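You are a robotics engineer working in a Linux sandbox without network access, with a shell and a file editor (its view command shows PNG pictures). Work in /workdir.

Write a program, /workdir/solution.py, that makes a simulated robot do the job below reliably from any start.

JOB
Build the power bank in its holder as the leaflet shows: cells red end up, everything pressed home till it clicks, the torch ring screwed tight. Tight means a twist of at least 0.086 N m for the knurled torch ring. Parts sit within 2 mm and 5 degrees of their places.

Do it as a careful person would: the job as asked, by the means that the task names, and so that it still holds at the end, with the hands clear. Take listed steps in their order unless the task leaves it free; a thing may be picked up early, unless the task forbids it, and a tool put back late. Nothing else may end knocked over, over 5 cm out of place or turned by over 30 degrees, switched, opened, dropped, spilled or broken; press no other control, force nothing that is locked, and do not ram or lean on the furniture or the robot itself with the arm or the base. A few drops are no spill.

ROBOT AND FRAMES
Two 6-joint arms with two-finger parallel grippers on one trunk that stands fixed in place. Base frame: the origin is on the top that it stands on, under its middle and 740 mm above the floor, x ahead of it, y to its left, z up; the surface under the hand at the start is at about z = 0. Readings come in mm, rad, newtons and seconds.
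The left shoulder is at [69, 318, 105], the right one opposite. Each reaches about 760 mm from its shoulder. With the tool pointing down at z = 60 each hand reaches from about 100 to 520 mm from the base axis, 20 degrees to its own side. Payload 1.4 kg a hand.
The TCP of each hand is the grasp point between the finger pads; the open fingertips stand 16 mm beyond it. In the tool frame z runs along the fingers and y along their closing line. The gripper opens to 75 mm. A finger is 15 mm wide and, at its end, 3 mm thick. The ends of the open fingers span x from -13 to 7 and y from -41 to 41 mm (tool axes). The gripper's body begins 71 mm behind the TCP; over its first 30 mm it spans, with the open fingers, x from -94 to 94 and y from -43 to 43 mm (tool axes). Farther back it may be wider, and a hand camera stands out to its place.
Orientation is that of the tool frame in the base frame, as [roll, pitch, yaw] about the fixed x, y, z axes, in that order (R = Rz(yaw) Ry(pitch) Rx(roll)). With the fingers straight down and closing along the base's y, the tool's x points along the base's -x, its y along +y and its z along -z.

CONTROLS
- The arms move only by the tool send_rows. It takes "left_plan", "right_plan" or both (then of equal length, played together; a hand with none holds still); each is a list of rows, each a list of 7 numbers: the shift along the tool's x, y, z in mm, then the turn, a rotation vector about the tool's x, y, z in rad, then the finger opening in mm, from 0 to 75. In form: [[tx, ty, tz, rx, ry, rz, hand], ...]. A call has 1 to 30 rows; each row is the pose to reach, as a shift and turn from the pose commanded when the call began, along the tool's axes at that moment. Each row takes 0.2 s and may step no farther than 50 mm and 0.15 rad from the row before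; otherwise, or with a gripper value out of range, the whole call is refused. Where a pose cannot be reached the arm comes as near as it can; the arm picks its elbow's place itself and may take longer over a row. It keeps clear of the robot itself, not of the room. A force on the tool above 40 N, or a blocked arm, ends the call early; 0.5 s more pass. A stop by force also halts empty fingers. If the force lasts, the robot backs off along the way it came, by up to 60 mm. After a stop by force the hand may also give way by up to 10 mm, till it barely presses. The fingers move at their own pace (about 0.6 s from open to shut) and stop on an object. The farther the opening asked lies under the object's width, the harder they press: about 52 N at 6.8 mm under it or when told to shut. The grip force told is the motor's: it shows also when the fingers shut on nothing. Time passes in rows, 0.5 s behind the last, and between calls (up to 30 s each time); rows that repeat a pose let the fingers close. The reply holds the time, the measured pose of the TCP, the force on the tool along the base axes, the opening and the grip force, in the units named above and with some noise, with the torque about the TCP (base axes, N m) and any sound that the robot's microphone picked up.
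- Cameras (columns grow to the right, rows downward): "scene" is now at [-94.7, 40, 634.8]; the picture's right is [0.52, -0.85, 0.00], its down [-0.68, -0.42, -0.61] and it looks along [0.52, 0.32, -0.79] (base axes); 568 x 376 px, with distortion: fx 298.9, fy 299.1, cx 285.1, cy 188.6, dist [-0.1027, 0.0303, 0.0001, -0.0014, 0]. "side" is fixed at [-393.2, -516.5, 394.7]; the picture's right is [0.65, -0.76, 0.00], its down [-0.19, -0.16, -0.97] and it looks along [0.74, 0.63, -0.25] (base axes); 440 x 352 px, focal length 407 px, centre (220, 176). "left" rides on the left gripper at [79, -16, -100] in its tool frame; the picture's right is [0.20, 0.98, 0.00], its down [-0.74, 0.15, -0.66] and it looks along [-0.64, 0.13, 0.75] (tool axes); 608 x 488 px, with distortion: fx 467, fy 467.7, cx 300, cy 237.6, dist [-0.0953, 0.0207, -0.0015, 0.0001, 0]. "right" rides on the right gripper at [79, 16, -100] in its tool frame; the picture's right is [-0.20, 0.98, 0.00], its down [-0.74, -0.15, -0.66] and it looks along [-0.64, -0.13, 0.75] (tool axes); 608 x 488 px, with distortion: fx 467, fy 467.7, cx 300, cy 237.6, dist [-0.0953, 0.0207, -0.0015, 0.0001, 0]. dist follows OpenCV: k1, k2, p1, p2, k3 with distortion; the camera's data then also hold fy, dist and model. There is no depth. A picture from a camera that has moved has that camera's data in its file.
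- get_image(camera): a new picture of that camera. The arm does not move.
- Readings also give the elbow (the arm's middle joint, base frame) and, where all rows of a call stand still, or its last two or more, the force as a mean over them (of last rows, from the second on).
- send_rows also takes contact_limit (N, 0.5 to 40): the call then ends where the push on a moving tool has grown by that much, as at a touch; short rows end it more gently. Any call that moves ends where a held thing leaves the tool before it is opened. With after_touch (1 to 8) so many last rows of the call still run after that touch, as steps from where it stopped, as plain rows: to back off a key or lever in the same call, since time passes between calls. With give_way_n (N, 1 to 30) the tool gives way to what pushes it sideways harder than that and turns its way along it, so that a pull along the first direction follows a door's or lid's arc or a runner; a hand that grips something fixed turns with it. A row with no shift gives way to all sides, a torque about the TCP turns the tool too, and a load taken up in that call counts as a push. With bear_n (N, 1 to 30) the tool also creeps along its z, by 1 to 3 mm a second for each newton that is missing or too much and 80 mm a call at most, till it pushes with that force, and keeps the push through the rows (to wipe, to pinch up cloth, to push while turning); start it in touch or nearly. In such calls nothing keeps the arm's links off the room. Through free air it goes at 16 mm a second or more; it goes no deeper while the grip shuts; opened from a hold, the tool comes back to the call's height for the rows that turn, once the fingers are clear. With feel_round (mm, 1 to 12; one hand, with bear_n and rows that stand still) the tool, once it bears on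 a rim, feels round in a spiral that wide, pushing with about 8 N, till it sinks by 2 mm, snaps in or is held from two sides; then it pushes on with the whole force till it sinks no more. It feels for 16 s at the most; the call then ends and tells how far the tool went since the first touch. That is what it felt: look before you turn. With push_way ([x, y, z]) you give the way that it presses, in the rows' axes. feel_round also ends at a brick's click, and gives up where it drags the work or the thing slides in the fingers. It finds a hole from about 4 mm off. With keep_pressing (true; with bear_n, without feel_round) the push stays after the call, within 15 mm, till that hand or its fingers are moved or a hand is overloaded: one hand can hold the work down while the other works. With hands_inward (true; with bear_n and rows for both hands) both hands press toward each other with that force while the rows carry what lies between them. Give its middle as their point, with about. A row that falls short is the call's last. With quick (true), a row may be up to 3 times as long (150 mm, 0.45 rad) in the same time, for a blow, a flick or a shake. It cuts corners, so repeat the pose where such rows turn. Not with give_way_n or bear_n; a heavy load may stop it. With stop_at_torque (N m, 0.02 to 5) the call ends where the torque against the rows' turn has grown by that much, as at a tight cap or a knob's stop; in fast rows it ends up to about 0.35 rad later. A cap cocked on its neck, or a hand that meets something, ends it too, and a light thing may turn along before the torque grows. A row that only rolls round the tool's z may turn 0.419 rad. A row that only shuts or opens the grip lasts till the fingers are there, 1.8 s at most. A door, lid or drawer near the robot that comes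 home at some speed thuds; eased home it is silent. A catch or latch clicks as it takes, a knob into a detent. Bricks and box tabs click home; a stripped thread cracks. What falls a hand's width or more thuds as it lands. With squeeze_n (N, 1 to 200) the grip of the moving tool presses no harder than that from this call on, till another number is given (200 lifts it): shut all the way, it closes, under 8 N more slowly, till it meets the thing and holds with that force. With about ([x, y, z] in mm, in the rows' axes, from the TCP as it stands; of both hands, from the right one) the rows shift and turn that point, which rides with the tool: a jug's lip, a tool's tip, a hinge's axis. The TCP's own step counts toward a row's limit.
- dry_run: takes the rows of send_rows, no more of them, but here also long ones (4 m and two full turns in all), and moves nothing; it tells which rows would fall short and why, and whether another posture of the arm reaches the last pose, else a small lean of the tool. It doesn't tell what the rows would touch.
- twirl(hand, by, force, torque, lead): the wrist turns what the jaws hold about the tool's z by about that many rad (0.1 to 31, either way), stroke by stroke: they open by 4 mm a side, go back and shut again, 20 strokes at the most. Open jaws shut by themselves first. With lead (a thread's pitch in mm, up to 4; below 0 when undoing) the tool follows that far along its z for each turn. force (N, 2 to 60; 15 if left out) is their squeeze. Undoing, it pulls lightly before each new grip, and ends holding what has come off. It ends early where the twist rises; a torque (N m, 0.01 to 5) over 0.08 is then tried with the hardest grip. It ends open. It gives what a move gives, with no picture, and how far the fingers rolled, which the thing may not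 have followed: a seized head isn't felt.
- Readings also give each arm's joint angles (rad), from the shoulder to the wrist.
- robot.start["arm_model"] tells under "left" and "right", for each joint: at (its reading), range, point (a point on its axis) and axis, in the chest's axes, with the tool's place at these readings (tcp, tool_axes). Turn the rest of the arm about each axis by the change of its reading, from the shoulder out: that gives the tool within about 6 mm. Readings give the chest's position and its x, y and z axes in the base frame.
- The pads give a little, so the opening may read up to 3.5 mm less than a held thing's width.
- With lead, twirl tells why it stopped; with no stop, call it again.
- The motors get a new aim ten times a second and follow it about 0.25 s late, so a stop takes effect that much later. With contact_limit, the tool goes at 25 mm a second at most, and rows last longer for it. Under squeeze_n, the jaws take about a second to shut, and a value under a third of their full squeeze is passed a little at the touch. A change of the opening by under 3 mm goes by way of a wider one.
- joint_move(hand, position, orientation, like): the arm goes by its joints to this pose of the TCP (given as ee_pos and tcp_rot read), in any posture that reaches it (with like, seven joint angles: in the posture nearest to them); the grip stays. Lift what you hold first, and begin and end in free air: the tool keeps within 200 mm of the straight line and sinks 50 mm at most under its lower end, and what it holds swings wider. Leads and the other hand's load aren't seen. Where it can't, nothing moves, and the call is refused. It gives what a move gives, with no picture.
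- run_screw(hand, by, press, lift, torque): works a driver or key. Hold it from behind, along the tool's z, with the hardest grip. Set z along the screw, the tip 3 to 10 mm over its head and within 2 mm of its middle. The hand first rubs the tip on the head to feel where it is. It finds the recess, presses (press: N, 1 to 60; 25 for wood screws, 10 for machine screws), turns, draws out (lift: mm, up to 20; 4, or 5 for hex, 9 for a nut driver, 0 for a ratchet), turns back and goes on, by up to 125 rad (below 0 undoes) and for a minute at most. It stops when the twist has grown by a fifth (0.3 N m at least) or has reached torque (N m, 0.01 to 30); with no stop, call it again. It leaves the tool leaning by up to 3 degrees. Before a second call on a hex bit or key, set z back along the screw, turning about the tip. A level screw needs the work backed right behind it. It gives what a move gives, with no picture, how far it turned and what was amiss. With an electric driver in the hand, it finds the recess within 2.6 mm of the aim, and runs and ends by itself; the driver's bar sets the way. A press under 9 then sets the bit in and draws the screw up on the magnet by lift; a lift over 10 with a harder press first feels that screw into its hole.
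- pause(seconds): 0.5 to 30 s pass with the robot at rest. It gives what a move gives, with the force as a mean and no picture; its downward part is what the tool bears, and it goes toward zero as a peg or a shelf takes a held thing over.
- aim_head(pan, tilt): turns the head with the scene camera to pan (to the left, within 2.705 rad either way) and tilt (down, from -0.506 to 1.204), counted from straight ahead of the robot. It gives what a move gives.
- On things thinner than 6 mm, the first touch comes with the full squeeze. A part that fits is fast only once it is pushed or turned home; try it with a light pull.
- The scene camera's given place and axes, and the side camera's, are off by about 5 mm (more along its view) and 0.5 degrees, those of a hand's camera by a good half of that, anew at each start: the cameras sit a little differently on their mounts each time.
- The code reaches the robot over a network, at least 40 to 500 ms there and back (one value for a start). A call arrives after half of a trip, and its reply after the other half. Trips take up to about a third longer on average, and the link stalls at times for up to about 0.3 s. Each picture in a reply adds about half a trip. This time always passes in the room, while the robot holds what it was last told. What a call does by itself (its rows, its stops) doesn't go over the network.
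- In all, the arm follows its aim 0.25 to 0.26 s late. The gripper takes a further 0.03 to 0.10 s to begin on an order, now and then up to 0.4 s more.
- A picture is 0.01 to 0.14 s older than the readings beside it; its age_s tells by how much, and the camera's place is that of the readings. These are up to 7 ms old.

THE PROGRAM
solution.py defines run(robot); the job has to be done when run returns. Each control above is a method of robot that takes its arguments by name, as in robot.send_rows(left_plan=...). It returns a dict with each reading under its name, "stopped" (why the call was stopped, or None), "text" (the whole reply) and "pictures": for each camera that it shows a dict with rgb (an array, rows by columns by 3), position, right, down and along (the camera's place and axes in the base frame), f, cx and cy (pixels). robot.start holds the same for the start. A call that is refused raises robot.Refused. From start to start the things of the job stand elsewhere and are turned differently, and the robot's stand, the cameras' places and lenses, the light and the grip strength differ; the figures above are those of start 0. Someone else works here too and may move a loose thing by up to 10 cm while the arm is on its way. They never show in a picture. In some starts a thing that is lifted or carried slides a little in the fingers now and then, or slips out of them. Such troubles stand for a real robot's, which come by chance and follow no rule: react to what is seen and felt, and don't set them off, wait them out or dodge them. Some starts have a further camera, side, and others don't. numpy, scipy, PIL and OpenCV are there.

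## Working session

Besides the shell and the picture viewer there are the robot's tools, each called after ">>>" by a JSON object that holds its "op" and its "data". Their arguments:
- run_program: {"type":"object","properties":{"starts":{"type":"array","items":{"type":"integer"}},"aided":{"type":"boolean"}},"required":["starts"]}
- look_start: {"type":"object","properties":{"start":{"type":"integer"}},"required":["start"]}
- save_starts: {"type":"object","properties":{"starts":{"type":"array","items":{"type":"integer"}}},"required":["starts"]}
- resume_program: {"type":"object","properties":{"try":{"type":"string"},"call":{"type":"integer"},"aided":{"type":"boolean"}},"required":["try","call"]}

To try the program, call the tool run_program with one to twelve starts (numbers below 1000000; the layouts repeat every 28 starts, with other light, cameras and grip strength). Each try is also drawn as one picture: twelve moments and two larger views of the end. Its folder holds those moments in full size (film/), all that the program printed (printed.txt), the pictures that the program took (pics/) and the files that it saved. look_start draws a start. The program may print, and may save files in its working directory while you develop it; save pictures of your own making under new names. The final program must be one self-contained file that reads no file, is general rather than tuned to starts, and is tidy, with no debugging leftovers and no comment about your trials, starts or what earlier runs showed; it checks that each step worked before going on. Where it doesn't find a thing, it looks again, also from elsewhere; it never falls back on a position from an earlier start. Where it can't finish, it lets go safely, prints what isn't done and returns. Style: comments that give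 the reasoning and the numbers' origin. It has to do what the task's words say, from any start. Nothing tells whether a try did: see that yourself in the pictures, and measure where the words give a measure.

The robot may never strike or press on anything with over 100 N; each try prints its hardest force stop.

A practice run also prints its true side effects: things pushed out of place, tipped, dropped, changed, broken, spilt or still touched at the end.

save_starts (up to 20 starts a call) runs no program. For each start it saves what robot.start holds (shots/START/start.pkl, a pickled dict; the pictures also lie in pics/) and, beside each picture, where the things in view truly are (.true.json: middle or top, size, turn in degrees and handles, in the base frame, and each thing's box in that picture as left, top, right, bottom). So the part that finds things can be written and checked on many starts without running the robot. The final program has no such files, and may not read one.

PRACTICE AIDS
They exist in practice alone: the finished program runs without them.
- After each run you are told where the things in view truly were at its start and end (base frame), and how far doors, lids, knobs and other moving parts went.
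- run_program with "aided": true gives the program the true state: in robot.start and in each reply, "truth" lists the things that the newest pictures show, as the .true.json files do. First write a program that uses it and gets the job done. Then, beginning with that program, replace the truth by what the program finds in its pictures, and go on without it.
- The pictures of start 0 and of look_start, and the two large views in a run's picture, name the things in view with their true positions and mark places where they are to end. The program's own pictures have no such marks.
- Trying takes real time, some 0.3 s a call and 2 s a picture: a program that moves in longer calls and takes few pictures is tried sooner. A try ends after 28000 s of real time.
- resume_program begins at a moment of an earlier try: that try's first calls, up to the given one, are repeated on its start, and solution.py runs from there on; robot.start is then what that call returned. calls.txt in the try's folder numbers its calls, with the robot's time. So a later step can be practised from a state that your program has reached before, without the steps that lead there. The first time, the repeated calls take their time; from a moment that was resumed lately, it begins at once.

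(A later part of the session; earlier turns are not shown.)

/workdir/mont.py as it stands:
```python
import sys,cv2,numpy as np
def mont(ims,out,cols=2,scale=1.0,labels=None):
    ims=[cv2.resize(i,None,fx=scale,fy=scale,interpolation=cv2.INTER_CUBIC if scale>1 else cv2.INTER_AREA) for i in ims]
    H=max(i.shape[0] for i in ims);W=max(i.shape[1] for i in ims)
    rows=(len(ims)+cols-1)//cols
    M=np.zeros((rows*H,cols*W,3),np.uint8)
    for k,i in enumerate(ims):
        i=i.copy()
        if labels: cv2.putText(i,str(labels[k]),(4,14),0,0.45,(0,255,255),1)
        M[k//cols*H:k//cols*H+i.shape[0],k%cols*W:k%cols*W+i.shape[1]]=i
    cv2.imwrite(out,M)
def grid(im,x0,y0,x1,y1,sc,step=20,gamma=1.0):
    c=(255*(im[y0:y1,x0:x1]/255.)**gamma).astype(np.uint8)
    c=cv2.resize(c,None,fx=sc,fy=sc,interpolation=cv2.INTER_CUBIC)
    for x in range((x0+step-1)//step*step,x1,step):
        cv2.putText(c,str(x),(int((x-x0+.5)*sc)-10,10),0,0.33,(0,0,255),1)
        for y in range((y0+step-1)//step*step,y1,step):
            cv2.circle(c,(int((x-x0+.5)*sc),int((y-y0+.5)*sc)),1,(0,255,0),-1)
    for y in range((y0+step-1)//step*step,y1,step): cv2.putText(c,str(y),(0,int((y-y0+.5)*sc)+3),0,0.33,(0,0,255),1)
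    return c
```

```bash
cd /workdir && cat src/55_bench.py
```

```text
# ----------------------------------------------------------------------------
# The work bench: where the holder and the parts are.
# ----------------------------------------------------------------------------
# The robot's fixed parts as boxes (pose and size; round if as long as wide): the head's post, which leans back, and the arms' pedestals.
ROBOT = [(shift(5, 0), (115, 115, 50)), (shift(10, 0) @ turn(1, -0.2), (70, 70, 700)),
         *[(shift(*base[:2]), (90, 90, 85)) for base in ARM_BASE.values()]]


class Bench:
    # The hand's views of the holder for calibrating: the tool's yaw, outward lean and sideways lean (degrees)
    # and the camera's distance. They turn each wrist joint both ways and keep the fingers above the parts.
    VANTAGES = ((-90, 0, 0, 250), (-50, 15, 10, 260), (0, 0, -15, 240), (0, 5, 10, 270), (50, -12, 0, 225),
                (100, 10, 10, 240), (80, 0, 0, 225))

    def __init__(self, robot):
        self.robot = robot
        self.arms = [Arm(robot, hand) for hand in ARM_BASE]
        self.lenses = {}  # a picture of each hand, to tell what it would see from elsewhere
        self.calibration = None
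        self.busy = None  # the arm that is not parked
        self.seen = []  # what was taken for a loose part or a rack
        self.lost = set()  # the kinds of which one fell or vanished
        self.tray = []  # its floor and its blocks, as boxes
        self.built = []  # the parts in the holder, with their poses in its frame

    @property
    def holder(self):
        return self.calibration.holder

    @property
    def things(self):
        return [thing for kind in KINDS for thing in self.known(kind)]

    @property
    def stack(self):
        """The height of the work in the holder, with 7 mm for the pins, sockets or neck on its top part."""
        return max([19.0] + [thing.pose[2, 3] + thing.kind.size[2] + 7 for thing in self.built])

    @property
    def ceiling(self):
        """The height above which the hand and its load may cross: the tallest part, the sleeve, stands 80 high."""
        return max(95.0, self.stack + 12)

    def work_edges(self, eye):
        """The edges of the holder and of the large parts in it, less what they hide of each other."""
        owners = [(None, holder_edges(eye))]
        for thing in self.built:
            if thing.merit and thing.kind in (GREY_SPACER, ORANGE_SPACER, SLEEVE, COVER):
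                owners.append((thing, moved(thing.pose, thing.kind.edges, eye)))
        return np.vstack([edges[~self.behind(eye, edges[:, :3], [thing.box for thing in self.built if thing is not owner])]
                          for owner, edges in owners])

    @staticmethod
    def behind(eye, points, boxes):
        """Which points these boxes hide from the eye."""
        found = np.zeros(len(points), bool)
        for pose, size in boxes:
            found |= hidden(apply(inv(pose), eye), apply(inv(pose), points), np.multiply(size, (-0.5, -0.5, 0)), np.multiply(size, (0.5, 0.5, 1)))
        return found

    def park(self):
        if self.busy:
            self.busy.travel(PARKED, self.ceiling)
        self.busy = None

    def use(self, arm):
        """One arm works at a time."""
        if arm is not self.busy:
            self.park()
        self.busy = arm

    def travel(self, arm, q, opening=None):
        self.use(arm)
        if not arm.travel(q, self.ceiling, opening):
            raise Trouble("the robot itself is in the way")

    def visit(self, arm, q):
        """A picture from the posture q, or None if the robot itself is in the way."""
        self.use(arm)
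        return arm.look() if arm.travel(q, self.ceiling, OPEN) else None

    def find_holder(self):
        for arm in self.arms:
            arm.learn_aim(rise=15)
            self.travel(arm, PARKED)
            self.busy, self.lenses[arm] = None, arm.look()
        pan = self.robot.start["head pan, tilt"][0]
        for aside in (0.0, -0.6, 0.6):
            self.robot.aim_head(pan=pan + aside, tilt=0.98)
            for guess in find_holders(Picture(self.robot.get_image(camera="scene")["pictures"]["scene"]))[:2]:
                for arm in self.arms:
                    arm.model.set(0 * arm.model.errors)
                self.calibration = Calibration([arm.model for arm in self.arms], guess)
                self.arms.sort(key=lambda arm: arm.outward(guess)[1])
                if self.calibrate(self.arms[0]):
                    # The other arm joins in only where it is near enough to look at the holder.
                    if self.arms[1].outward(guess)[1] > 540 or not self.calibrate(self.arms[1]):
                        del self.arms[1]
                    return
        raise NotFound("the holder was not found")

    def calibrate(self, arm):
        """Looks at the holder from several sides, first from high up. Tells whether it is there."""
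        middle = apply(self.holder, [(0, 0, HOLDER_TOP)])
        corners = apply(self.holder, [(x, y, HOLDER_TOP) for x in (-75, 0, 75) for y in (-40, 0, 40)])
        if not any(self.view_holder(*view) for views in self.overviews(corners, [arm], 2) for view in views):
            return False
        way = arm.outward(self.holder)[0]
        for yaw, out, side, distance in self.VANTAGES:
            T = turn(2, arm.bearing(self.holder)) @ turn(1, -out * DEG) @ turn(0, side * DEG) @ turn(2, yaw * DEG) @ DOWN
            ahead = apply(T @ arm.model.mount, [(0, -0.22 * distance, distance)])  # in the picture's free half
            T = shift(*(middle - ahead)[0]) @ T
            T = shift(*way * max(0, 175 - arm.outward(T @ WRIST)[1])) @ T  # keeps the wrist off the arm itself
            if arm.room(T) > -0.3:
                self.view_holder(arm, arm.aloft(arm.leaning(T), self.ceiling, hand_points(OPEN)))
        log("errors", arm.hand, (arm.model.errors / arm.model.SIGMA).round(1), vec(self.holder))  #D
        return True

    def view_holder(self, arm, q):
        """Adds a picture of the fingers and the holder to the calibration. Tells whether the holder was in it."""
        picture, calibration = self.visit(arm, q), self.calibration
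        if picture is None:
            return False
        first = not any(model is arm.model for model, *_ in calibration.holder_views)
        masked, picture.clear = picture.clear, np.ones_like(picture.clear)
        J = twists(inv(arm.model.mount))
        fit = Fit(picture, lambda eye: finger_edges(OPEN), inv(arm.model.mount), J.T @ spread(2, 2, 3, 0.3, 0.3, 0.3) @ J,
                  (20, 16, 12, 8, 5, 3, 2) if first else (6, 3, 2))
        if fit.share > 0.5:
            calibration.finger_views.append((arm.model, fit))
        fingers = fit.share  #D
        picture.clear = masked
        guess, prior = calibration.prior(arm.model, arm.q)
        fit = best_fit(picture, holder_edges, guess, prior / 4, (14,), around(9, 6 if first else 1))
        keep(arm, picture, "holder", fit=fit.pose)  #D
        log("cal", round(fingers, 2), round(fit.share, 2), fit.count, vec(inv(guess) @ fit.pose))  #D
        if fit.share < 0.62 or fit.count < 40:
            return False
        calibration.holder_views.append((arm.model, arm.q, fit))
        calibration.solve(3)
        return True

    def lookouts(self, arm):
        """Postures in which the hand's camera looks down from 300 to 400 mm, near the arm or farther out.
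        Toward the middle the head's post ends the swing."""
        inward = -1 if arm.hand == "left" else 1
        postures = ((-12, 17, 0, 22), (-12, 17, 0, 0), (2, -10, 14, 22), (8, -32, 30, 22))
        for swing, (shoulder, elbow, lean, roll), side in itertools.product(range(-119, 78, 7), postures, (-1, 1)):
            q = np.array([inward * swing, shoulder, elbow, -lean - shoulder - elbow, roll * side, -90 * side]) * DEG
            q = arm.leaning(arm.model.tool(q))
            if (roll or swing > 60) and self.clearance(apply(arm.model.tool(q), BODY), self.fixtures()) > 45:
                yield q

    def overviews(self, points, arms, rounds):
        """Rounds of few lookouts (arm and joints); with each round every point is seen from one place more."""
        choices, shown = [], []
        for arm in arms:
            lens = self.lenses[arm]
            margin = cv2.distanceTransform(np.pad(lens.clear, 1).astype(np.uint8), cv2.DIST_L2, 3)
            for q in self.lookouts(arm):
                P = apply(inv(arm.model.tool(q) @ arm.model.mount), points)
                inside = sample(margin, lens.project(P)[None] + 1)[0]
                choices.append((arm, q))
                shown.append((inside > 30) * (P[:, 2] < 520) * (1 + inside / 3000))
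        shown, wanted = np.array(shown), np.zeros(len(points))
        for _ in range(rounds):
            wanted, picked = wanted + 1, []
            while (shown @ (wanted > 0)).max() > 0.004 * len(points):
                best = (shown @ (wanted > 0)).argmax()
                wanted, shown[best] = wanted - (shown[best] > 0), 0
                picked.append(choices[best])
            yield sorted(picked, key=lambda view: (view[0] is not self.busy, view[1][5], view[1][0] * view[1][5]))

    def fixtures(self):
        """What stands in the room: the robot, the leaflet on its stand behind the holder, and the walls at their nearest."""
        x, y = self.holder[:2, 3]
        return [*ROBOT, (shift(x + 270, y + 35) @ turn(1, 0.2) @ shift(200), (400, 490, 900)),
                (shift(x + 620, y), (400, 3000, 900)), (shift(x, y + 750), (3000, 400, 900))]

    def holder_boxes(self):
        return [(self.holder, (150, 80, 15)), (self.holder, (117, 54, self.stack))]

    def obstacles(self, *ignored):
        return self.fixtures() + self.holder_boxes() + self.tray + [thing.box for thing in self.things if thing not in ignored]

    @staticmethod
    def clearance(points, boxes):
        """The least distance of the points from the boxes; below 0 inside one."""
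        least = np.inf
        for pose, size in boxes:
            out = abs(apply(inv(pose), points) - (0, 0, size[2] / 2))
            out = np.c_[np.hypot(*out.T[:2]), out[:, 2]] - np.array(size[1:]) / 2 if size[0] == size[1] else out - np.array(size) / 2
            least = min(least, (np.linalg.norm(np.maximum(out, 0), axis=1) + np.minimum(out.max(1), 0)).min())
        return least

    def zone(self):
        """Points all over the stretch of table on which the job's parts may lie."""
        x, y = self.holder[:2, 3]
        points = np.array([(a, b, 30.0) for a in np.arange(-20, x + 330, 25) for b in np.arange(y - 420, y + 360, 25)])
        return points[np.min([np.linalg.norm(points[:, :2] - base[:2], axis=1) for base in [*ARM_BASE.values(), (0, 0)]], 0) > 70]

    def wanted(self, kind):
        return kind.count - sum(thing.kind is kind for thing in self.built)

    def known(self, kind, least=0.0):
        """The surest things of a kind, as many as the job still has."""
        found = sorted((thing for thing in self.seen if thing.kind is kind and thing.merit > least), key=lambda thing: -thing.merit)
        return found if kind in (CELL, LYING_CELL) and self.wanted(CELL) else found[:self.wanted(kind)]

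    def strays(self, picture, ignored=None):
        """The streaks in a picture that are neither of a known cell nor of a drawing on the leaflet."""
        tops = [self.holder @ thing.top for thing in self.built if thing.kind is CELL] + [thing.top for thing in self.known(CELL) if thing is not ignored]
        return [streak for streak in streaks(picture) if self.clearance([cell_pose([streak])[:3, 3]], self.fixtures()) > 0
                and all(np.linalg.norm(np.cross(apply(top, (0, 0, -9)) - streak.eye, streak.ray)) > 12 for top in tops)]

    def note(self, picture, expected=None):
        """Brings the list of things up to date with a picture, and gives those that it shows."""
        shown = []
        kinds = [kind for kind in KINDS if self.wanted(kind)]
        for new in sorted(sightings(picture, kinds, self.lost - {CELL}, expected), key=lambda thing: -thing.merit):
            middle = [new.pose[:3, 3] * (1, 1, 0) + (0, 0, 7)]
            on_holder = new.kind in self.lost - {CELL} and apart(new.pose, self.holder) > 10
            if self.clearance(middle, self.fixtures() + self.holder_boxes() * (not on_holder)) < 0:
                continue  # the work itself, or a drawing on the leaflet
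            same = [thing for thing in self.seen if thing.kind is new.kind and apart(thing.top, new.top) < 16 + new.kind.size[0] / 6]
            old = min(same, key=lambda thing: apart(thing.top, new.top), default=None)
            if old is None:
                self.seen.append(new)
            elif old not in shown and not old.askew:
                old.merit = max(old.merit, new.merit)
                if new.weight > 0.5 * old.weight:
                    old.pose, old.weight = new.pose, new.weight
            shown.append(old or new)
        for thing in [thing for thing in self.seen if thing not in shown and thing.kind is not RACK and not thing.askew]:
            top = apply(thing.pose, thing.kind.corners[thing.kind.corners[:, 2] > 0] * (1.3, 1.3, 1))
            clear = picture.sees(picture.pixels(top), 15) & ~self.behind(picture.pose[:3, 3], top, self.obstacles(thing))
            if clear.all() and 60 < apply(inv(picture.pose), top)[:, 2].mean() < 270:
                self.seen.remove(thing)  # it would be in plain view, so it is gone
        # A standing cell can look like a lying one, so those are sought only when none is known to stand any more.
        for streak in self.strays(picture) if len(self.built) > 1 and self.wanted(CELL) and not self.known(CELL) else ():
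            new = Thing(LYING_CELL, cell_pose([streak]) @ inv(TOPPLED), 0.9 if streak.whole else 0.7)
            if all(apart(thing.pose, new.pose) > 20 for thing in self.seen if thing.kind is LYING_CELL):
                self.seen.append(new)
        return shown

    def survey(self, points, rounds, counts):
        """Looks over these points of the table, round by round, till so many things of each kind are known.
        Within a round only sure ones count: the best false sightings reach a merit of 0.8."""
        def enough(least):
            return all(len(self.known(kind, least)) >= count for kind, count in counts.items()) or self.known(LYING_CELL, least)

        for views in self.overviews(points, self.arms, rounds) if len(points) and not enough(0) else ():
            for view in itertools.takewhile(lambda view: not enough(0.8), views):
                picture = self.visit(*view)
                if picture:
                    self.note(picture)
                    keep(view[0], picture, "survey")  #D
            log(" surveyed", [len(self.known(kind)) for kind in counts])  #D
            if enough(0):
                break

    def take_stock(self):
        self.survey(self.zone(), 2, {kind: kind.count for kind in KINDS})
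        # The tray's three blocks stand in a row, 74 mm apart, with the contact plates on the first two.
        for blue, red in itertools.product(self.known(BLUE_PLATE), self.known(RED_PLATE)):
            if abs(apart(blue.pose, red.pose) - 74) < 12:
                tray = flat(*red.pose[:2, 3], 0, yaw_of(blue.pose) + wrap(yaw_of(red.pose) - yaw_of(blue.pose), np.pi) / 2)
                self.tray = [(tray, (140, 214, 3))] + [(tray @ shift(0, y), (44, 24, 12)) for y in (-74, 0, 74)]

    def search(self, kind, near):
        """Looks for a thing that is missing: first round the place where it last was, then everywhere."""
        zone = self.zone()
        self.survey(zone[np.linalg.norm((zone - near[:3, 3])[:, :2], axis=1) < 125], 2, {kind: 1})
        self.survey(zone, 3, {kind: 1})

    def fix(self, arm, picture):
        """Corrects the arm's pose by a picture of the work."""
        prior = self.calibration.prior(arm.model, arm.q)[1] / 4 if arm.sure is None else arm.sure
        guess = inv(picture.pose) @ self.holder
        fit = best_fit(picture, self.work_edges, guess, prior, (4, 10))
        keep(arm, picture, "fix", fit=fit.pose, built=[(t.kind.name, t.pose) for t in self.built])  #D
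        log(" fix", round(fit.share, 2), fit.count, vec(inv(guess) @ fit.pose), "sd", np.sqrt(np.diag(np.linalg.inv(fit.info + prior)))[:3])  #D
        if fit.count > 8 and fit.share > 0.45 + 3 / fit.count:
            if arm.sure is None and fit.count > 20:
                self.calibration.holder_views.append((arm.model, arm.q, fit))
                self.calibration.solve(1)
            arm.local = self.holder @ inv(arm.model.tool(arm.q) @ arm.model.mount @ fit.pose)
            arm.sure = np.linalg.inv(np.linalg.inv(prior + fit.info) + self.calibration.expect(arm.model, arm.q)[2])
            picture.pose = arm.pose @ arm.model.mount
```

```bash
cd /workdir && grep -n -A45 "=== blue" runs/044_start58/log.txt | cut -c1-220
```

```text
16:=== blue contact plate t 170.5 call 92
17- inspect True [313.28 571.65  13.25  -0.37  -0.5  107.55] moved [ 0.27 -0.49  2.31] things 21
18- grip 0.2 left [ 0.  0. -2.  0.  0.  0.] 60.0 q [ 53.29  28.33   0.97 -31.58   0.85  56.41]
19- close 0.98 180 [ 0.49 -0.21  0.18 -0.07  0.06  0.05]
20- lined 0 [-0.32  0.02  0.08]
21- at [ 0.16 -0.46 -0.07 -0.07  0.11  0.03]
22- held 0.98 167 [-0.08  0.01  0.08 -0.28 -0.17 -0.06] 42.6
23- held 0.98 166 [-0.24 -0.09  0.36  0.11  0.19  0.04] 42.6
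24- fix 0.92 49 [ 0.31 -0.26 -0.28 -0.26 -0.2  -0.26] sd [0.31 0.05 0.15]
25- lined 4 [0.54 0.18 0.04]
26- entered [-0.55  1.28  0.27  0.24  0.41 -0.06] False
27- fix 1.0 167 [-0.19 -0.28  0.08 -0.07  0.1  -0.01] sd [0.1  0.04 0.16]
28- measure blue contact plate 0.95 [-0.54  1.79  5.1  10.43  0.43 -0.84] []
29- lined 0 [ 0.77  0.83 -0.11]
30- pressed [ 9.89  0.81 22.26] to [ 9.36  2.37 16.5 ] False
31- lined 0 [ 1.13  0.49 -0.12]
32- pressed [-32.22   0.78  23.  ] to [-32.33   2.96  16.21] False
33- lined 1 [-0.32  0.34 -0.13]
34- pressed [31.33  0.1  23.19] to [30.55  1.99 16.33] False
35- fix 0.98 168 [ 0.23 -0.71 -0.08 -0.1   0.07  0.03] sd [0.09 0.04 0.15]
36- measure blue contact plate 0.94 [-0.46  2.63  4.72 10.42  0.29 -0.81] []
37- grip 0.2 left [ 0.  0. -2.  0.  0.  0.] 60.0 q [ 14.91  10.62  25.81 -28.25   3.25  76.73]
38- close 0.98 180 [ 0.13  1.25 -0.39  0.49 -0.09 -0.01]
39- lined 4 [ 1.57  0.23 -0.06]
40- lined 2 [1.26 0.34 0.03]
41- lined 0 [1.15 0.47 0.04]
42- lined 2 [1.44 0.41 0.11]
43-  down [-0.24 -0.13  4.65]
44- at [-0.33 -3.76 -4.42 -0.34  0.72  0.22]
45-TROUBLE the fingers missed the blue contact plate [('persist', 2265), ('put_in', 2187), ('pick', 1778)]
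46- inspect False [311.77 329.83  15.56   8.39   8.7   88.88] moved [0. 0. 0.] things 21
47- surveyed [0]
48- surveyed [0]
49- surveyed [1]
50- inspect False [304.45 329.06  13.29   5.21   4.93  89.51] moved [0. 0. 0.] things 21
51- surveyed [0]
52- surveyed [0]
53- surveyed [0]
54- surveyed [0]
55- surveyed [0]
56-TROUBLE no blue contact plate was found [('persist', 2265), ('put_in', 2165), ('fetch', 1969)]
57- surveyed [0]
58- surveyed [0]
59- surveyed [0]
60- surveyed [0]
61- surveyed [0]
```

```bash
cd /workdir && cat show.py off.py dev/base.py && ls runs/044_start58 | head -30 && ls runs/044_start58/pics | head -60
```

```text
from off import *
import sys
run=sys.argv[1];V=getlog(run)[1];size=int(sys.argv[3]) if len(sys.argv)>3 else 500
s=sys.argv[2]
if s.startswith('#'):
    a,b=(list(map(int,s[1:].split('-')))*2)[:2];sel=[i for i,v in enumerate(V) if a<=v['n']<=b]
else: sel=eval(s)
crop=len(sys.argv)>4 and 'c' in sys.argv[4];plain=len(sys.argv)>4 and 'p' in sys.argv[4]
ims=[];lab=[];seen=set()
for i in sel:
    v=V[i]
    if plain and v['n'] in seen: continue
    seen.add(v['n']);p=topic(v);lab.append(f"{i%len(V)} {v['tag']} #{v['n']}")
    K={k.name:k for k in KINDS}
    if 'fit' in v and not plain:
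        if v['tag']=='fix':
            b=Bench.__new__(Bench);b.built=[Thing(K[n],T) for n,T in v['built']];sh=b.work_edges
        else: sh=holder_edges if v['tag']=='holder' else K[v['tag']].edges
        ims.append(draw(p,sh,v['fit'],None,size=size,crop=crop))
    else: ims.append(cv2.resize(p.rgb[::-1,::-1,::-1],None,fx=size/608,fy=size/608))
mont(ims,'v/a.png',min(int(sys.argv[5]) if len(sys.argv)>5 else 3,len(ims)),1,lab)
import glob
for _f in sorted(glob.glob('/workdir/'+__import__('os').environ.get('SRC','src')+'/*.py'))+['/workdir/dev/base.py']: exec(compile(open(_f).read(),_f,'exec'))
from mont import *
from scipy.optimize import least_squares
log=print
def getlog(run): return pickle.load(open(glob.glob(f'/workdir/runs/{run}')[0]+'/log.pkl','rb'))
def topic(v):
    p=Picture.__new__(Picture);p.rgb=v['rgb'] if 'rgb' in v else cv2.imdecode(v['jpg'],1)[:,:,::-1].copy();p.height,p.width=p.rgb.shape[:2];p.focal,p.centre,p.dist,p.pose=v['focal'],v['centre'],v['dist'],v['pose']
    p.smooth=cv2.GaussianBlur(p.rgb.astype(np.float32),(0,0),0.7);p.clear=(np.unpackbits(v['clear']).reshape(p.height,p.width) if 'rgb' in v else cv2.imdecode(v['clear'],0))>0;p.v=v;return p
def pics(run,tag=None): return [topic(v) for v in getlog(run)[1] if tag is None or v['tag'].startswith(tag)]
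def draw(p,shape,T,fit=None,sc=2,size=None,crop=True):
    uv=p.project(apply(T,shape(inv(T)[:3,3])[:,:3]))
    lo=np.clip(uv.min(0)-15,0,[p.width-10,p.height-10]);hi=np.clip(uv.max(0)+15,lo+10,[p.width,p.height])
    if not crop: lo=np.zeros(2);hi=np.array([p.width,p.height])
    if size: sc=size/(hi-lo).max()
    im=p.rgb[:,:,::-1].copy();im[~p.clear]=im[~p.clear]*0.7+[40,0,0]
    im=cv2.resize(im,None,fx=sc,fy=sc,interpolation=cv2.INTER_CUBIC)
    for u in uv: cv2.circle(im,tuple(np.rint(((u+.5)*sc-.5)*16).astype(int).tolist()),16,(255,0,255),-1,cv2.LINE_AA,4)
    if fit is not None and fit.count:
        for u in p.project(apply(T,fit.points)): cv2.circle(im,tuple(np.rint(((u+.5)*sc-.5)*16).astype(int).tolist()),16,(0,255,255),-1,cv2.LINE_AA,4)
    lo=lo*sc;hi=hi*sc
    return im[int(lo[1]):int(hi[1]),int(lo[0]):int(hi[0])][::-1,::-1].copy()
_s=open('/workdir/shapes_dev.py').read();exec(_s[_s.index('def shapefit'):])

class Mock:
    """kinematic stand-in for checking the code's flow"""
    Refused=ValueError
    def __init__(s,n=0):
        s.start=pickle.load(open(f'/workdir/shots/{n}/start.pkl','rb'));s.r={k:v for k,v in s.start.items() if k not in('pictures','arm_model','text')};s.n=0;s.rows=0
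    def put(s,h,T,like=None):
        q=least_squares(lambda q:to_vec(inv(T)@tool_at(h,q))*[1,1,1,200,200,200],read_joints(s.r,h)).x;g=1 if h=='left' else -1
        if (q<JOINT_LOW).any() or (q>JOINT_HIGH).any(): print('LIMIT',q/DEG)
        s.r[h+'_ee_pos']=T[:3,3];s.r[h+'_tcp_rot']=Rotation.from_matrix(T[:3,:3]).as_euler('xyz');s.r[h+'_joint angles']=[-g*q[0],q[1],0,q[2]+np.pi/2,q[3]+np.pi/2,g*q[4]+np.pi/2,g*q[5]]
    def joint_move(s,hand,position,orientation,like):
        s.put(hand,read_pose({'a_ee_pos':position,'a_tcp_rot':orientation},'a'));return dict(s.r,stopped=None)
    def send_rows(s,**k):
        h='left' if 'left_plan' in k else 'right';T=P=read_pose(s.r,h)
        for r in k[h+'_plan']:
            U=T@from_vec(r);v=to_vec(inv(P)@U);P=U;s.rows+=1
            if np.linalg.norm(v[:3])>50 or np.linalg.norm(v[3:])>.15: print('REFUSED',v)
            s.put(h,U)
        return dict(s.r,stopped=None)
    def get_image(s,camera): return {'pictures':s.start['pictures']}
    def aim_head(s,**k): return {}
    def dry_run(s,**k): return {}
def bench(H,cls=None):
    b=(cls or Bench)(Rec(Mock()))
    for arm in b.arms: arm.learn_aim(15);b.lenses[arm]=arm.look()
    b.calibration=Calibration([a.model for a in b.arms],H);b.arms.sort(key=lambda a:a.outward(H)[1]);return b


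import pickle,os,time,traceback
cv2.setNumThreads(1)
np.set_printoptions(precision=2,suppress=True,linewidth=250)
CAP=2300;LOG=[];VIEWS=[]
def log(*a):
    with open('log.txt','a') as f: print(*a,file=f)
def vec(T): return to_vec(T)*[1,1,1,1/DEG,1/DEG,1/DEG]
class Cap(BaseException): pass
class Rec:
    def __init__(s,robot,n0=0): s.r=robot;s.start=robot.start;s.Refused=robot.Refused;s.n=n0
    def __getstate__(s): return {'n':s.n}
    def __setstate__(s,d): s.__dict__.update(d)
    def __getattr__(s,n):
        if n.startswith('__'): raise AttributeError(n)
        def f(**k):
            r=getattr(s.r,n)(**k);s.n+=1
            LOG.append((s.n,n,{a:b for a,b in k.items() if 'plan' not in a},{a:b for a,b in r.items() if a not in('pictures','text')}))
            ex={a:b for a,b in r.items() if not a.startswith(('left_','right_','chest','head','stops so')) and a not in('pictures','text','truth','clock','taken') and 'joints allow' not in a and b}
            if ex: log('   #',s.n,n,str(ex)[:330])
            if r.get('clock',0)>CAP: raise Cap('time cap')
            return r
        return f
def keep(arm,p,tag,**k):
    if not hasattr(p,'jpg'): p.jpg=cv2.imencode('.jpg',p.rgb[:,:,::-1],[cv2.IMWRITE_JPEG_QUALITY,96,cv2.IMWRITE_JPEG_SAMPLING_FACTOR,cv2.IMWRITE_JPEG_SAMPLING_FACTOR_444])[1]
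    VIEWS.append(dict(tag=tag,n=arm.robot.n,jpg=p.jpg,focal=p.focal,centre=p.centre,dist=p.dist,pose=p.pose,clear=cv2.imencode('.png',p.clear.astype(np.uint8))[1],q=arm.q,width=arm.width,hand=arm.hand,mount=arm.model.mount,**k))
def truly(T,kind):
    for l in LOG[::-1]:
        if l[1]=='get_image': return [(t['centre'],t['yaw'],t['tilt']) for t in l[3].get('truth',[]) if {'cover':'top','cell':'lithium'}.get(kind.name,kind.name) in t['name'] and np.linalg.norm(np.array(t['centre'][:2])-T[:2,3])<(14 if kind is CELL else 60)]
def run(robot):
    import sys,types
    m=types.ModuleType('sol');m.__dict__.update(globals());sys.modules['sol']=m
    for v in list(globals().values()):
        if isinstance(v,(type,types.FunctionType)) and v.__module__==__name__: v.__module__='sol'
    t=time.time()
    try: main(Rec(robot))
    except (Exception,Cap): log(traceback.format_exc());print(traceback.format_exc()[-300:])
    finally: log('end',len(LOG),'calls',round(time.time()-t),'s, cpu',round(time.process_time()));pickle.dump((LOG,VIEWS),open('log.pkl','wb'))
calls.txt
film
film.png
log.pkl
log.txt
pics
printed.txt
solution.py
things.pkl
000_left.json
000_left.png
000_right.json
000_right.png
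000_scene.json
000_scene.png
000_side.json
000_side.png
005_left.json
005_left.png
010_right.json
010_right.png
012_scene.json
012_scene.png
016_left.json
016_left.png
020_left.json
020_left.png
023_left.json
023_left.png
027_left.json
027_left.png
030_left.json
030_left.png
034_left.json
034_left.png
037_left.json
037_left.png
041_left.json
041_left.png
045_left.json
045_left.png
048_left.json
048_left.png
052_left.json
052_left.png
056_left.json
056_left.png
060_left.json
060_left.png
065_left.json
065_left.png
069_left.json
069_left.png
073_left.json
073_left.png
077_left.json
077_left.png
081_left.json
081_left.png
085_left.json
085_left.png
088_left.json
088_left.png
092_left.json
092_left.png
096_left.json
096_left.png
100_left.json
100_left.png
```

```bash
cd /workdir && cat src/45_move.py
```

```text
# ----------------------------------------------------------------------------
# Moving one arm.
# ----------------------------------------------------------------------------
TIP = shift(2, 0, 16.6)  # the fingers' lowest point, with which they press
PARKED = np.array([0, -50, 5, -60, 0, 0]) * DEG  # leaning back, out of the scene camera's view and the other arm's way
WRIST = shift(-44, 0, -240)  # the end of the forearm, in the tool's frame
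# The gripper's body (as the task gives it), its camera and its wrist, as points in the tool's frame.
BODY = np.array([(x, y, z) for y in range(-44, 45, 11) for x, z in [(x, -71) for x in range(-94, 17, 11)]
                 + [(-94, -86), (-94, -101), (16, -86), (30, -100), (45, -100), (58, -98), (70, -95), (82, -91), (94, -86), (105, -105), (75, -135)]]
                + [(-44 + 42 * np.cos(a), 42 * np.sin(a), z) for a in np.arange(16) * np.pi / 8 for z in (-120, -140, -165, -190)])


@functools.lru_cache(maxsize=None)
def hand_points(opening):
    """The body and the fingers at this opening, so densely that no cell fits between the points."""
    outline = np.vstack([FINGER[0], HEEL, FINGER[2:], FINGER[0] + (0, 14, 0), HEEL + (0, 3, 0), FINGER_ROOT])
    pairs = ((1, 0), (7, 6), (7, 3), (2, 4), (3, 4), (4, 5), (5, 10), (0, 9), (6, 10))
    points = np.vstack([np.linspace(outline[a], outline[b], 7) for a, b in pairs]) + (0, opening / 2, 0)
    return np.vstack([BODY, points, points * (1, -1, 1)])


class Trouble(Exception):
    """A step did not go as planned."""


class NotFound(Trouble):
    """A thing was sought everywhere in vain."""


class Arm:
    # How far a joint's aim has to lie beyond it before friction lets it follow (measured by stepping to and fro).
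    STICK = np.array([0.45, 0.7, 0.6, 0.66, 0.62, 0.55]) * DEG
    # How far a motor reads ahead of its link while it pulls, as the hand's camera shows.
    WIND_UP = np.array([0.14, 0, 0, 0.15, 0.11, 0.04]) * DEG
    STIFFNESS = np.array([90, 90, 90, 10, 10, 10])  # N m per rad, measured by pressing on the holder

    def __init__(self, robot, hand):
        self.robot, self.hand = robot, hand
        self.model = ArmModel(hand)
        self.clicked = False  # whether a part was heard to snap home
        self.aim = None  # the joints of the commanded pose
        self.astray = True  # whether the commanded pose is only roughly known, as after a stop
        self.read(robot.start)
        self.opening = OPEN
        self.aloft_opening = None  # a height, and the opening that the fingers are to take when they get there
        self.lags = []  # of each free move: the joints, the way each went last, and how far it stayed behind its aim
        self.local = np.eye(4)  # what the last pictures of the work add to the model
        self.sure = None  # the inverse covariance of that
        self.thing, self.held, self.girth = None, None, 0  # what the fingers hold, its pose in the tool's frame, and its width there
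        self.view = None  # the last picture of that, with it masked

    def read(self, reply, swung=0):
        """Takes the joints from both their own readings and the tool's, which are rounded apart.
        swung is the way in which the first joint has just been turned."""
        self.reply = reply
        q = read_joints(reply, self.hand)
        tool, J = jacobian(self.hand, q)
        JW = J.T @ spread(0.18, 0.18, 0.18, 0.04, 0.04, 0.04)
        q += np.linalg.solve(JW @ J + np.eye(6) / (0.04 * DEG) ** 2, JW @ to_vec(inv(tool) @ read_pose(reply, self.hand)))
        if not self.astray:
            q -= self.WIND_UP * np.r_[swung, np.tanh((self.aim - q)[1:] / (0.5 * DEG))]
            if not swung:  # its motor bears no weight and wanders in the play, while the arm stays put
                q[0] = np.clip(self.q[0], q[0] - 0.25 * DEG, q[0] + 0.25 * DEG)
        self.q = q
        self.width = reply[self.hand + "_grip_width"]
        self.clicked |= any(word in str(reply.get("heard")) for word in ("snap", "click"))

    @property
    def pose(self):
        return self.local @ self.model.tool(self.q)

    @property
    def load(self):
        """The hand and what it holds, as points in the tool's frame."""
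        return np.vstack([hand_points(self.opening)] + ([apply(self.held, self.thing.kind.corners)] if self.thing else []))

    @property
    def lowest(self):
        """The height of the lowest of those points."""
        return apply(self.pose, self.load)[:, 2].min()

    def friction(self, q):
        """For each joint near the posture q: the lead of its aim that makes up for its weight, and the lead that
        overcomes its friction. Fitted to the moves so far, near and recent ones counting most."""
        if not self.lags:
            return np.zeros(6), self.STICK
        at, way, lag = np.array(self.lags[-80:]).transpose(1, 0, 2)
        near = 0.02 + np.exp(-(((at - q) / [1.5, 0.25, 0.25, 0.3, 0.3, 0.6]) ** 2).sum(1) / 2)
        weight = (near * 0.96 ** np.arange(len(near))[::-1])[:, None] * abs(way)
        n, cross = weight.sum(0), (weight * way).sum(0)
        a, b = (weight * (lag - way * self.STICK)).sum(0), (weight * (way * lag - self.STICK)).sum(0)
        det = (n + 0.3) * (n + 1) - cross ** 2
        return (a * (n + 1) - b * cross) / det, self.STICK + (b * (n + 0.3) - a * cross) / det

    def room(self, T):
        return self.model.rooms(inv(self.local) @ T).min()

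    def joints(self, T):
        if self.room(T) < 0.015:
            raise Trouble("a pose is out of reach")
        return self.model.joints(inv(self.local) @ T)

    def learn_aim(self, rise=0.0):
        """Rows count from the commanded pose, which is not told; a joint_move to where the tool is sets it."""
        T = shift(z=rise) @ tool_at(self.hand, self.q + self.friction(self.q)[0])
        self.read(self.robot.joint_move(hand=self.hand, position=T[:3, 3].tolist(),
                                        orientation=Rotation.from_matrix(T[:3, :3]).as_euler("xyz").tolist(),
                                        like=list(self.reply[self.hand + "_joint angles"])))
        self.aim, self.astray = joints_for(self.hand, T), False

    def rows(self, aims):
        origin, rows, last = inv(tool_at(self.hand, self.aim)), [], np.zeros(3)
        for q in aims:
            v = to_vec(origin @ tool_at(self.hand, q))
            beyond = v[3:] * (1 - 2 * np.pi / max(np.linalg.norm(v[3:]), 1e-9))  # the same turn, counted past a half turn
            last = v[3:] if np.linalg.norm(last) < 2 else min(v[3:], beyond, key=lambda w: np.linalg.norm(w - last))
            rows.append([*v[:3].tolist(), *last.tolist(), float(self.opening)])
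        return {self.hand + "_plan": rows}

    def send(self, aims, swung=0, **options):
        """Plays joint aims, one a row."""
        for first in range(0, len(aims), 30):
            plan = self.rows(aims[first:first + 30])
            for q, row in zip(aims[first:], *plan.values()):
                if self.aloft_opening and (self.model.tool(q) @ TIP)[2, 3] > self.aloft_opening[0]:
                    self.opening, self.aloft_opening = self.aloft_opening[1], None
                row[6] = float(self.opening)
            reply = self.robot.send_rows(**plan, **options)
            self.aim = aims[first:first + 30][-1]
            self.read(reply, swung)
            stopped = reply["stopped"] or next((key for key in reply if "out of reach" in key), None)
            if stopped:
                self.aim, self.astray = self.q, True
                raise Trouble("the arm was stopped: " + str(stopped))

    def allows(self, path, then=()):
        """Whether the robot, which keeps clear of itself, would follow this path and then take these postures."""
        picked = np.unique(np.linspace(0, len(path) - 1, 22).round().astype(int))
        try:
            return not any("fall short" in key for key in self.robot.dry_run(**self.rows([path[i] for i in picked] + list(then))))
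        except self.robot.Refused:
            return False

    def steps(self, a, path, pace=1.0):
        """Splits a path of joint angles into rows; at pace 1 they keep under the limits of 50 mm and 0.15 rad
        by what the friction's lead may add. Nor do the shoulder and the elbow turn faster than that."""
        rows = []
        for b in path:
            poses = [tool_at(self.hand, a + (b - a) * t) for t in np.linspace(0, 1, 7)]
            moves = np.array([to_vec(inv(T) @ U) for T, U in zip(poses, poses[1:])])
            longest = max(np.linalg.norm(moves[:, :3], axis=1).max() / 44, np.linalg.norm(moves[:, 3:], axis=1).max() / 0.135)
            count = int(max(6 * longest, abs(b - a)[1:3].max() / 0.135) / pace) + 1
            rows += [a + (b - a) * i / count for i in range(1, count + 1)]
            a = b
        return rows

    def follow(self, path, pace=1.0, free=True, bear=0.0):
        """Moves through a list of joint readings, each joint's aim leading it by what its friction takes.
        free says that the tool touches nothing, so that the friction can be learnt from the move;
        bear is a force with which the fingertips press down meanwhile. Gives how far each joint fell short."""
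        rows = np.array(self.steps(self.q, path, pace))
        moves = np.diff(np.vstack([self.q, rows]), axis=0)
        ways = np.sign(moves) * (abs(moves) > 1e-4)
        for before, way in zip(ways, ways[1:]):  # a joint that has arrived keeps half its lead, so its play stays taken up
            way += 0.5 * np.sign(before) * (way == 0)
        rest, stick = self.friction(rows[-1])
        slack = rows + rest + ([bear * self.per_newton(q, TIP) for q in rows] if bear else 0)
        aims = list(slack + ways * stick)
        if abs(moves[-1]).max() > 0.03:  # ease out, lest the arm overshoot
            aims.insert(-1, aims[-1] - 0.25 * moves[-1])
        if len(aims) == 1:  # the robot ignores steps under a millimetre, so take a run-up within the friction
            aims.insert(0, slack[0] - moves[0] - 0.3 * ways[0] * stick)
        last = aims[-1]
        aims += [last] * 2 + [slack[-1] + 0.45 * np.sign(ways[-1]) * stick]  # wait for the arm, then slacken so that it cannot creep
        self.send(self.steps(self.aim, aims, 1.09), np.sign(ways[-1, 0]))
        off = (tool_at(self.hand, self.q) - tool_at(self.hand, rows[-1]))[:3, 3]
        if free and self.lowest < 125 and np.linalg.norm([*off[:2], max(off[2], 0)]) > 11:  # in free air it ends within 8 mm
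            raise Trouble("something is in the hand's way")
        if free:
            self.lags.append((self.q, np.trunc(ways[-1]), last - np.clip(self.q, rows[-1] - 0.6 * DEG, rows[-1] + 0.6 * DEG)))
        LOG[-1][3]['follow'] = (rows[-1], self.q, moves[-1], last - rows[-1], self.hand, free)  #D
        return rows[-1] - self.q

    def straight(self, *poses, **options):
        """Moves along straight lines through these true poses."""
        path, T = [], self.pose
        for U in poses:
            v = to_vec(inv(T) @ U)
            count = int(np.linalg.norm(v[:3]) / 20) + 1
            path += [self.joints(T @ from_vec(v * i / count)) for i in range(1, count + 1)]
            T = U
        self.follow(path, **options)

    def outward(self, T):
        """The level way from the arm's base to the tool, and the distance."""
        way = (T[:3, 3] - ARM_BASE[self.hand]) * (1, 1, 0)
        return way / np.linalg.norm(way), np.linalg.norm(way)

    def bearing(self, T):
        """The yaw of that way."""
        return np.arctan2(*self.outward(T)[0][1::-1])

    def leaning(self, T, pivot=None):
        """The joints for a pose on the way. Where the arm cannot hold it, the fingers lean outward till it can:
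        about a pivot that rides on the tool, or else so that the wrist keeps its distance from the arm's base."""
        way = self.outward(T @ WRIST)[0]
        lean = from_vec([0, 0, 0, *np.cross(way, (0, 0, 2 * DEG))])
        for _ in range(40):
            if self.model.rooms(T)[1:4].min() > 0.05:
                return np.clip(self.model.joints(T), JOINT_LOW + 0.03, JOINT_HIGH - 0.03)
            centre = shift(*(T if pivot is None else T @ pivot)[:3, 3])
            T = centre @ lean @ inv(centre) @ T
            if pivot is None:
                T = shift(*way * np.clip(170 - self.outward(T @ WRIST)[1], 0, 12)) @ T
        raise Trouble("a pose on the way is out of reach")

    def aloft(self, q, height, load):
        """The joints q, raised if need be till the hand and its load (points in the tool's frame) clear this height."""
        for _ in range(3):
            T = self.model.tool(q)
            rise = height - apply(T, load)[:, 2].min()
            if rise > 1:
                q = self.leaning(shift(z=rise) @ T)
        return q

    def ducked(self, T):
        """How far the gripper's body is under the arm's shoulder, from where the hand has to slant outward as it rises."""
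        return max(0.0, 125 - self.outward(T @ shift(z=-71))[1])

    def way_up(self, q, height, load, swing):
        """Straight up from q, or slanting outward from under the arm's shoulder. Before a swing the hand also comes
        within 400 mm of its base, where it passes what stands at the back of the table."""
        low = apply(self.model.tool(q), load)[:, 2].min()
        path = [q]
        for z in np.linspace(low, height, int(max(height - low, 0) / 22) + 2)[1:] if low < height - 1 else ():
            T = self.model.tool(path[-1])
            path.append(self.aloft(self.leaning(shift(*self.outward(T)[0] * 12) @ T) if self.ducked(T) else path[-1], z, load))
        path += path[-1:] * 2 * (len(path) > 1)  # the arm trails its aim, and would cut the corner
        T = self.model.tool(path[-1])
        way, reach = self.outward(T)
        if swing and low < height + 100 and reach > 400:
            path += [self.aloft(self.leaning(shift(*way * (400 - reach) * t) @ T), height + 20, load) for t in (0.5, 1)]
        return path

    def rise(self, height, pace):
        """Goes up till the hand and its load clear this height. Next to the robot it may have to slant outward on the way."""
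        T, left = self.model.tool(self.q), height - self.lowest
        if left > 1:
            way, rises = self.outward(T)[0], np.linspace(0, left, int(left / 14) + 2)[1:]
            for slant in (0, 0.3, 0.6, 1, 1.6, 0):
                path = [self.leaning(shift(*way * slant * max(0, z - 8)) @ shift(z=z) @ T) for z in rises]
                if self.outward(T)[1] > 350 or self.allows(path):
                    break
            self.follow(path, pace, free=False)

    def route(self, goal, height, start=None):
        """A path to the joints goal: up, across above this height, and down."""
        start, load = self.q if start is None else start, self.load
        swing = apart(self.model.tool(goal), self.model.tool(start)) > 80
        up, down = self.way_up(start, height, load, swing), self.way_up(goal, height, load, swing)
        across = [self.aloft(q, height, load) for q in self.steps(up[-1], [down[-1]], 0.9)]
        return up[1:] + across + down[-2::-1]

    def clear_route(self, goal, height, then=()):
        """A path to the joints goal that the robot allows, as well as the postures after it; else None.
        Where the robot itself is in the way, the wrist turns straight ahead of the arm."""
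        path = self.route(goal, height)
        if self.allows(path, then):
            return path
        ends = [self.aloft(q, height + 70 * (self.thing is not None), TIP[None, :3, 3]) for q in (self.q, goal)]
        if max(abs(q[0]) for q in ends) > 0.7:
            ends = [np.r_[np.clip(q[0], -0.7, 0.7), q[1:]] for q in ends]
            path = self.route(ends[0], height) + self.route(ends[1], height, ends[0]) + self.route(goal, height, ends[1])
            if self.allows(path, then):
                return path
        return None

    def can_reach(self, postures, opening, height):
        """Whether the hand could get to these postures with its fingers so far open."""
        before, self.opening = self.opening, opening
        try:
            return self.clear_route(postures[0], height, postures[1:]) is not None
        except Trouble:
            return False
        finally:
            self.opening = before

    def travel(self, goal, height, opening=None):
        """Goes to the joints goal, and sets the fingers to an opening once they are up. Tells whether there was a way."""
        path = self.clear_route(goal, height)
        if path:
            self.local, self.sure = np.eye(4), None
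            self.aloft_opening = None if opening is None else (height - 12, opening)
            self.follow(path)
        return bool(path)

    def above(self, T, height):
        """The joints from which the shoulder alone lowers the tool by that height to the pose T."""
        return self.joints(T) - np.eye(6)[1] * height / (self.outward(T)[1] - 20)

    def need(self, point, goal):
        """What the shoulder and the wrist's joints must do to bring a frame that rides on the tool to goal (place and yaw),
        and how far off it lands (x, y, yaw) by the shoulder alone."""
        level = inv(goal) @ shift(*goal[:3, 3])
        q, free, kept = self.q.copy(), [1, 3, 4, 5], [0, 1, 2, 5]
        for _ in range(3):
            at = self.model.tool(q) @ point @ level
            J = self.model.slopes(q, at)[kept, 6:12]
            q[free] += np.linalg.solve(J[:, free], to_vec(inv(self.local @ at) @ goal @ level)[kept])
        return q - self.q, (J[:, 3:] @ (q - self.q)[3:])[[0, 1, 3]]

    def nudge(self, need, **options):
        """Moves some joints a little, while friction holds the others still."""
        self.follow([self.q + need], 0.12, **options)

    def line_up(self, point, goal, within, yaw_within):
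        """Trims the wrist till the shoulder alone would bring the point to its goal."""
        for tries in range(5):
            need, off = self.need(point, goal)
            if np.hypot(*off[:2]) < within + 0.06 * tries and abs(off[2]) < yaw_within:
                break
            self.nudge(np.where(abs(need) > [9, 9, 9, within / 450, within / 320, 0.7 * yaw_within], need, 0))
        log(" lined", tries, off * [1, 1, 57.3])  #D

    def lower(self, point, goal, within=0.4, tries=1, **options):
        """Lowers the point to its goal's height by the shoulder alone, which keeps it on a known arc."""
        for _ in range(tries):
            self.nudge(self.need(point, goal)[0] * np.eye(6)[1], **options)
            if abs((self.pose @ point)[2, 3] - goal[2, 3]) < within:
                break

    def per_newton(self, q, point):
        """How far each joint's aim has to lie beyond it for a point of the tool to press straight down with 1 N."""
        return -self.model.slopes(q, shift(*(self.model.tool(q) @ point)[:3, 3]))[2, 6:12] / 1000 / self.STIFFNESS

    def push(self, force, point, travel):
        """Presses straight down with a point of the tool, which is expected to sink by travel, and eases off to 2 N.
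        Each joint's aim is set beyond it by just what gives its share of the force, so that the soft wrist
        neither folds nor shoves sideways."""
        end = self.joints(shift(z=-max(travel, 0)) @ self.pose)
        rest, stick = self.friction(end)
        lead = rest + stick * np.clip((end - self.q) / (0.5 * DEG), -1, 1)
        per_newton = self.per_newton(end, point)
        aims = [self.q + lead + t * (end - self.q + force * per_newton) for t in np.arange(1, 6) / 5]
        aims += [aims[-1]] * 3 + [end + rest + f * per_newton for f in (force / 2, 2)]
        self.send(self.steps(self.aim, aims))

    def touch_down(self, poses, force=0):
        """Goes down through these poses till the tool stays 3.5 mm above one, and eases off to this force there."""
        for T in poses:
            self.straight(T, pace=0.12, free=False)
            log("  down", (self.pose - T)[:3, 3])  #D
            if (self.pose - T)[2, 3] > 3.5:
                break
        self.push(force, TIP, 0)

    def twist(self, torque):
        """Twists clockwise with this torque (N m), by setting the last joint's aim just so far beyond it.
        Gives what is left of the torque once the joint has followed as far as it can."""
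        rest, stick = self.friction(self.q)
        start, lead = self.q + rest, np.eye(6)[5] * (torque / self.STIFFNESS[5] + np.sign(torque) * stick[5])
        self.send([start - share * lead for share in (0.3, 0.6, 1, 1, 1)])
        return torque - self.STIFFNESS[5] * (start - rest - self.q)[5]

    def grip(self, opening, **options):
        self.opening = opening
        self.send([self.aim], **options)

    def let_go(self, wider):
        self.thing = None
        self.grip(self.girth + wider)

    def look(self):
        """A picture of the hand's camera, placed by the model, with the fingers masked."""
        picture = Picture(self.robot.get_image(camera=self.hand)["pictures"][self.hand])
        picture.pose = self.pose @ self.model.mount
        picture.clear[round(0.83 * picture.height):] = False  # the gripper's rails
        for side in ((1, 1, 1), (1, -1, 1)):
            corners = (np.vstack([FINGER, FINGER_ROOT]) + (0, self.width / 2, 0)) * side
            for piece in ([0, 1, 2, 3, 4], [0, 4, 5, 6, 7, 8]):
                blot(picture, apply(inv(self.model.mount), corners[piece]), 4)
        return picture
```

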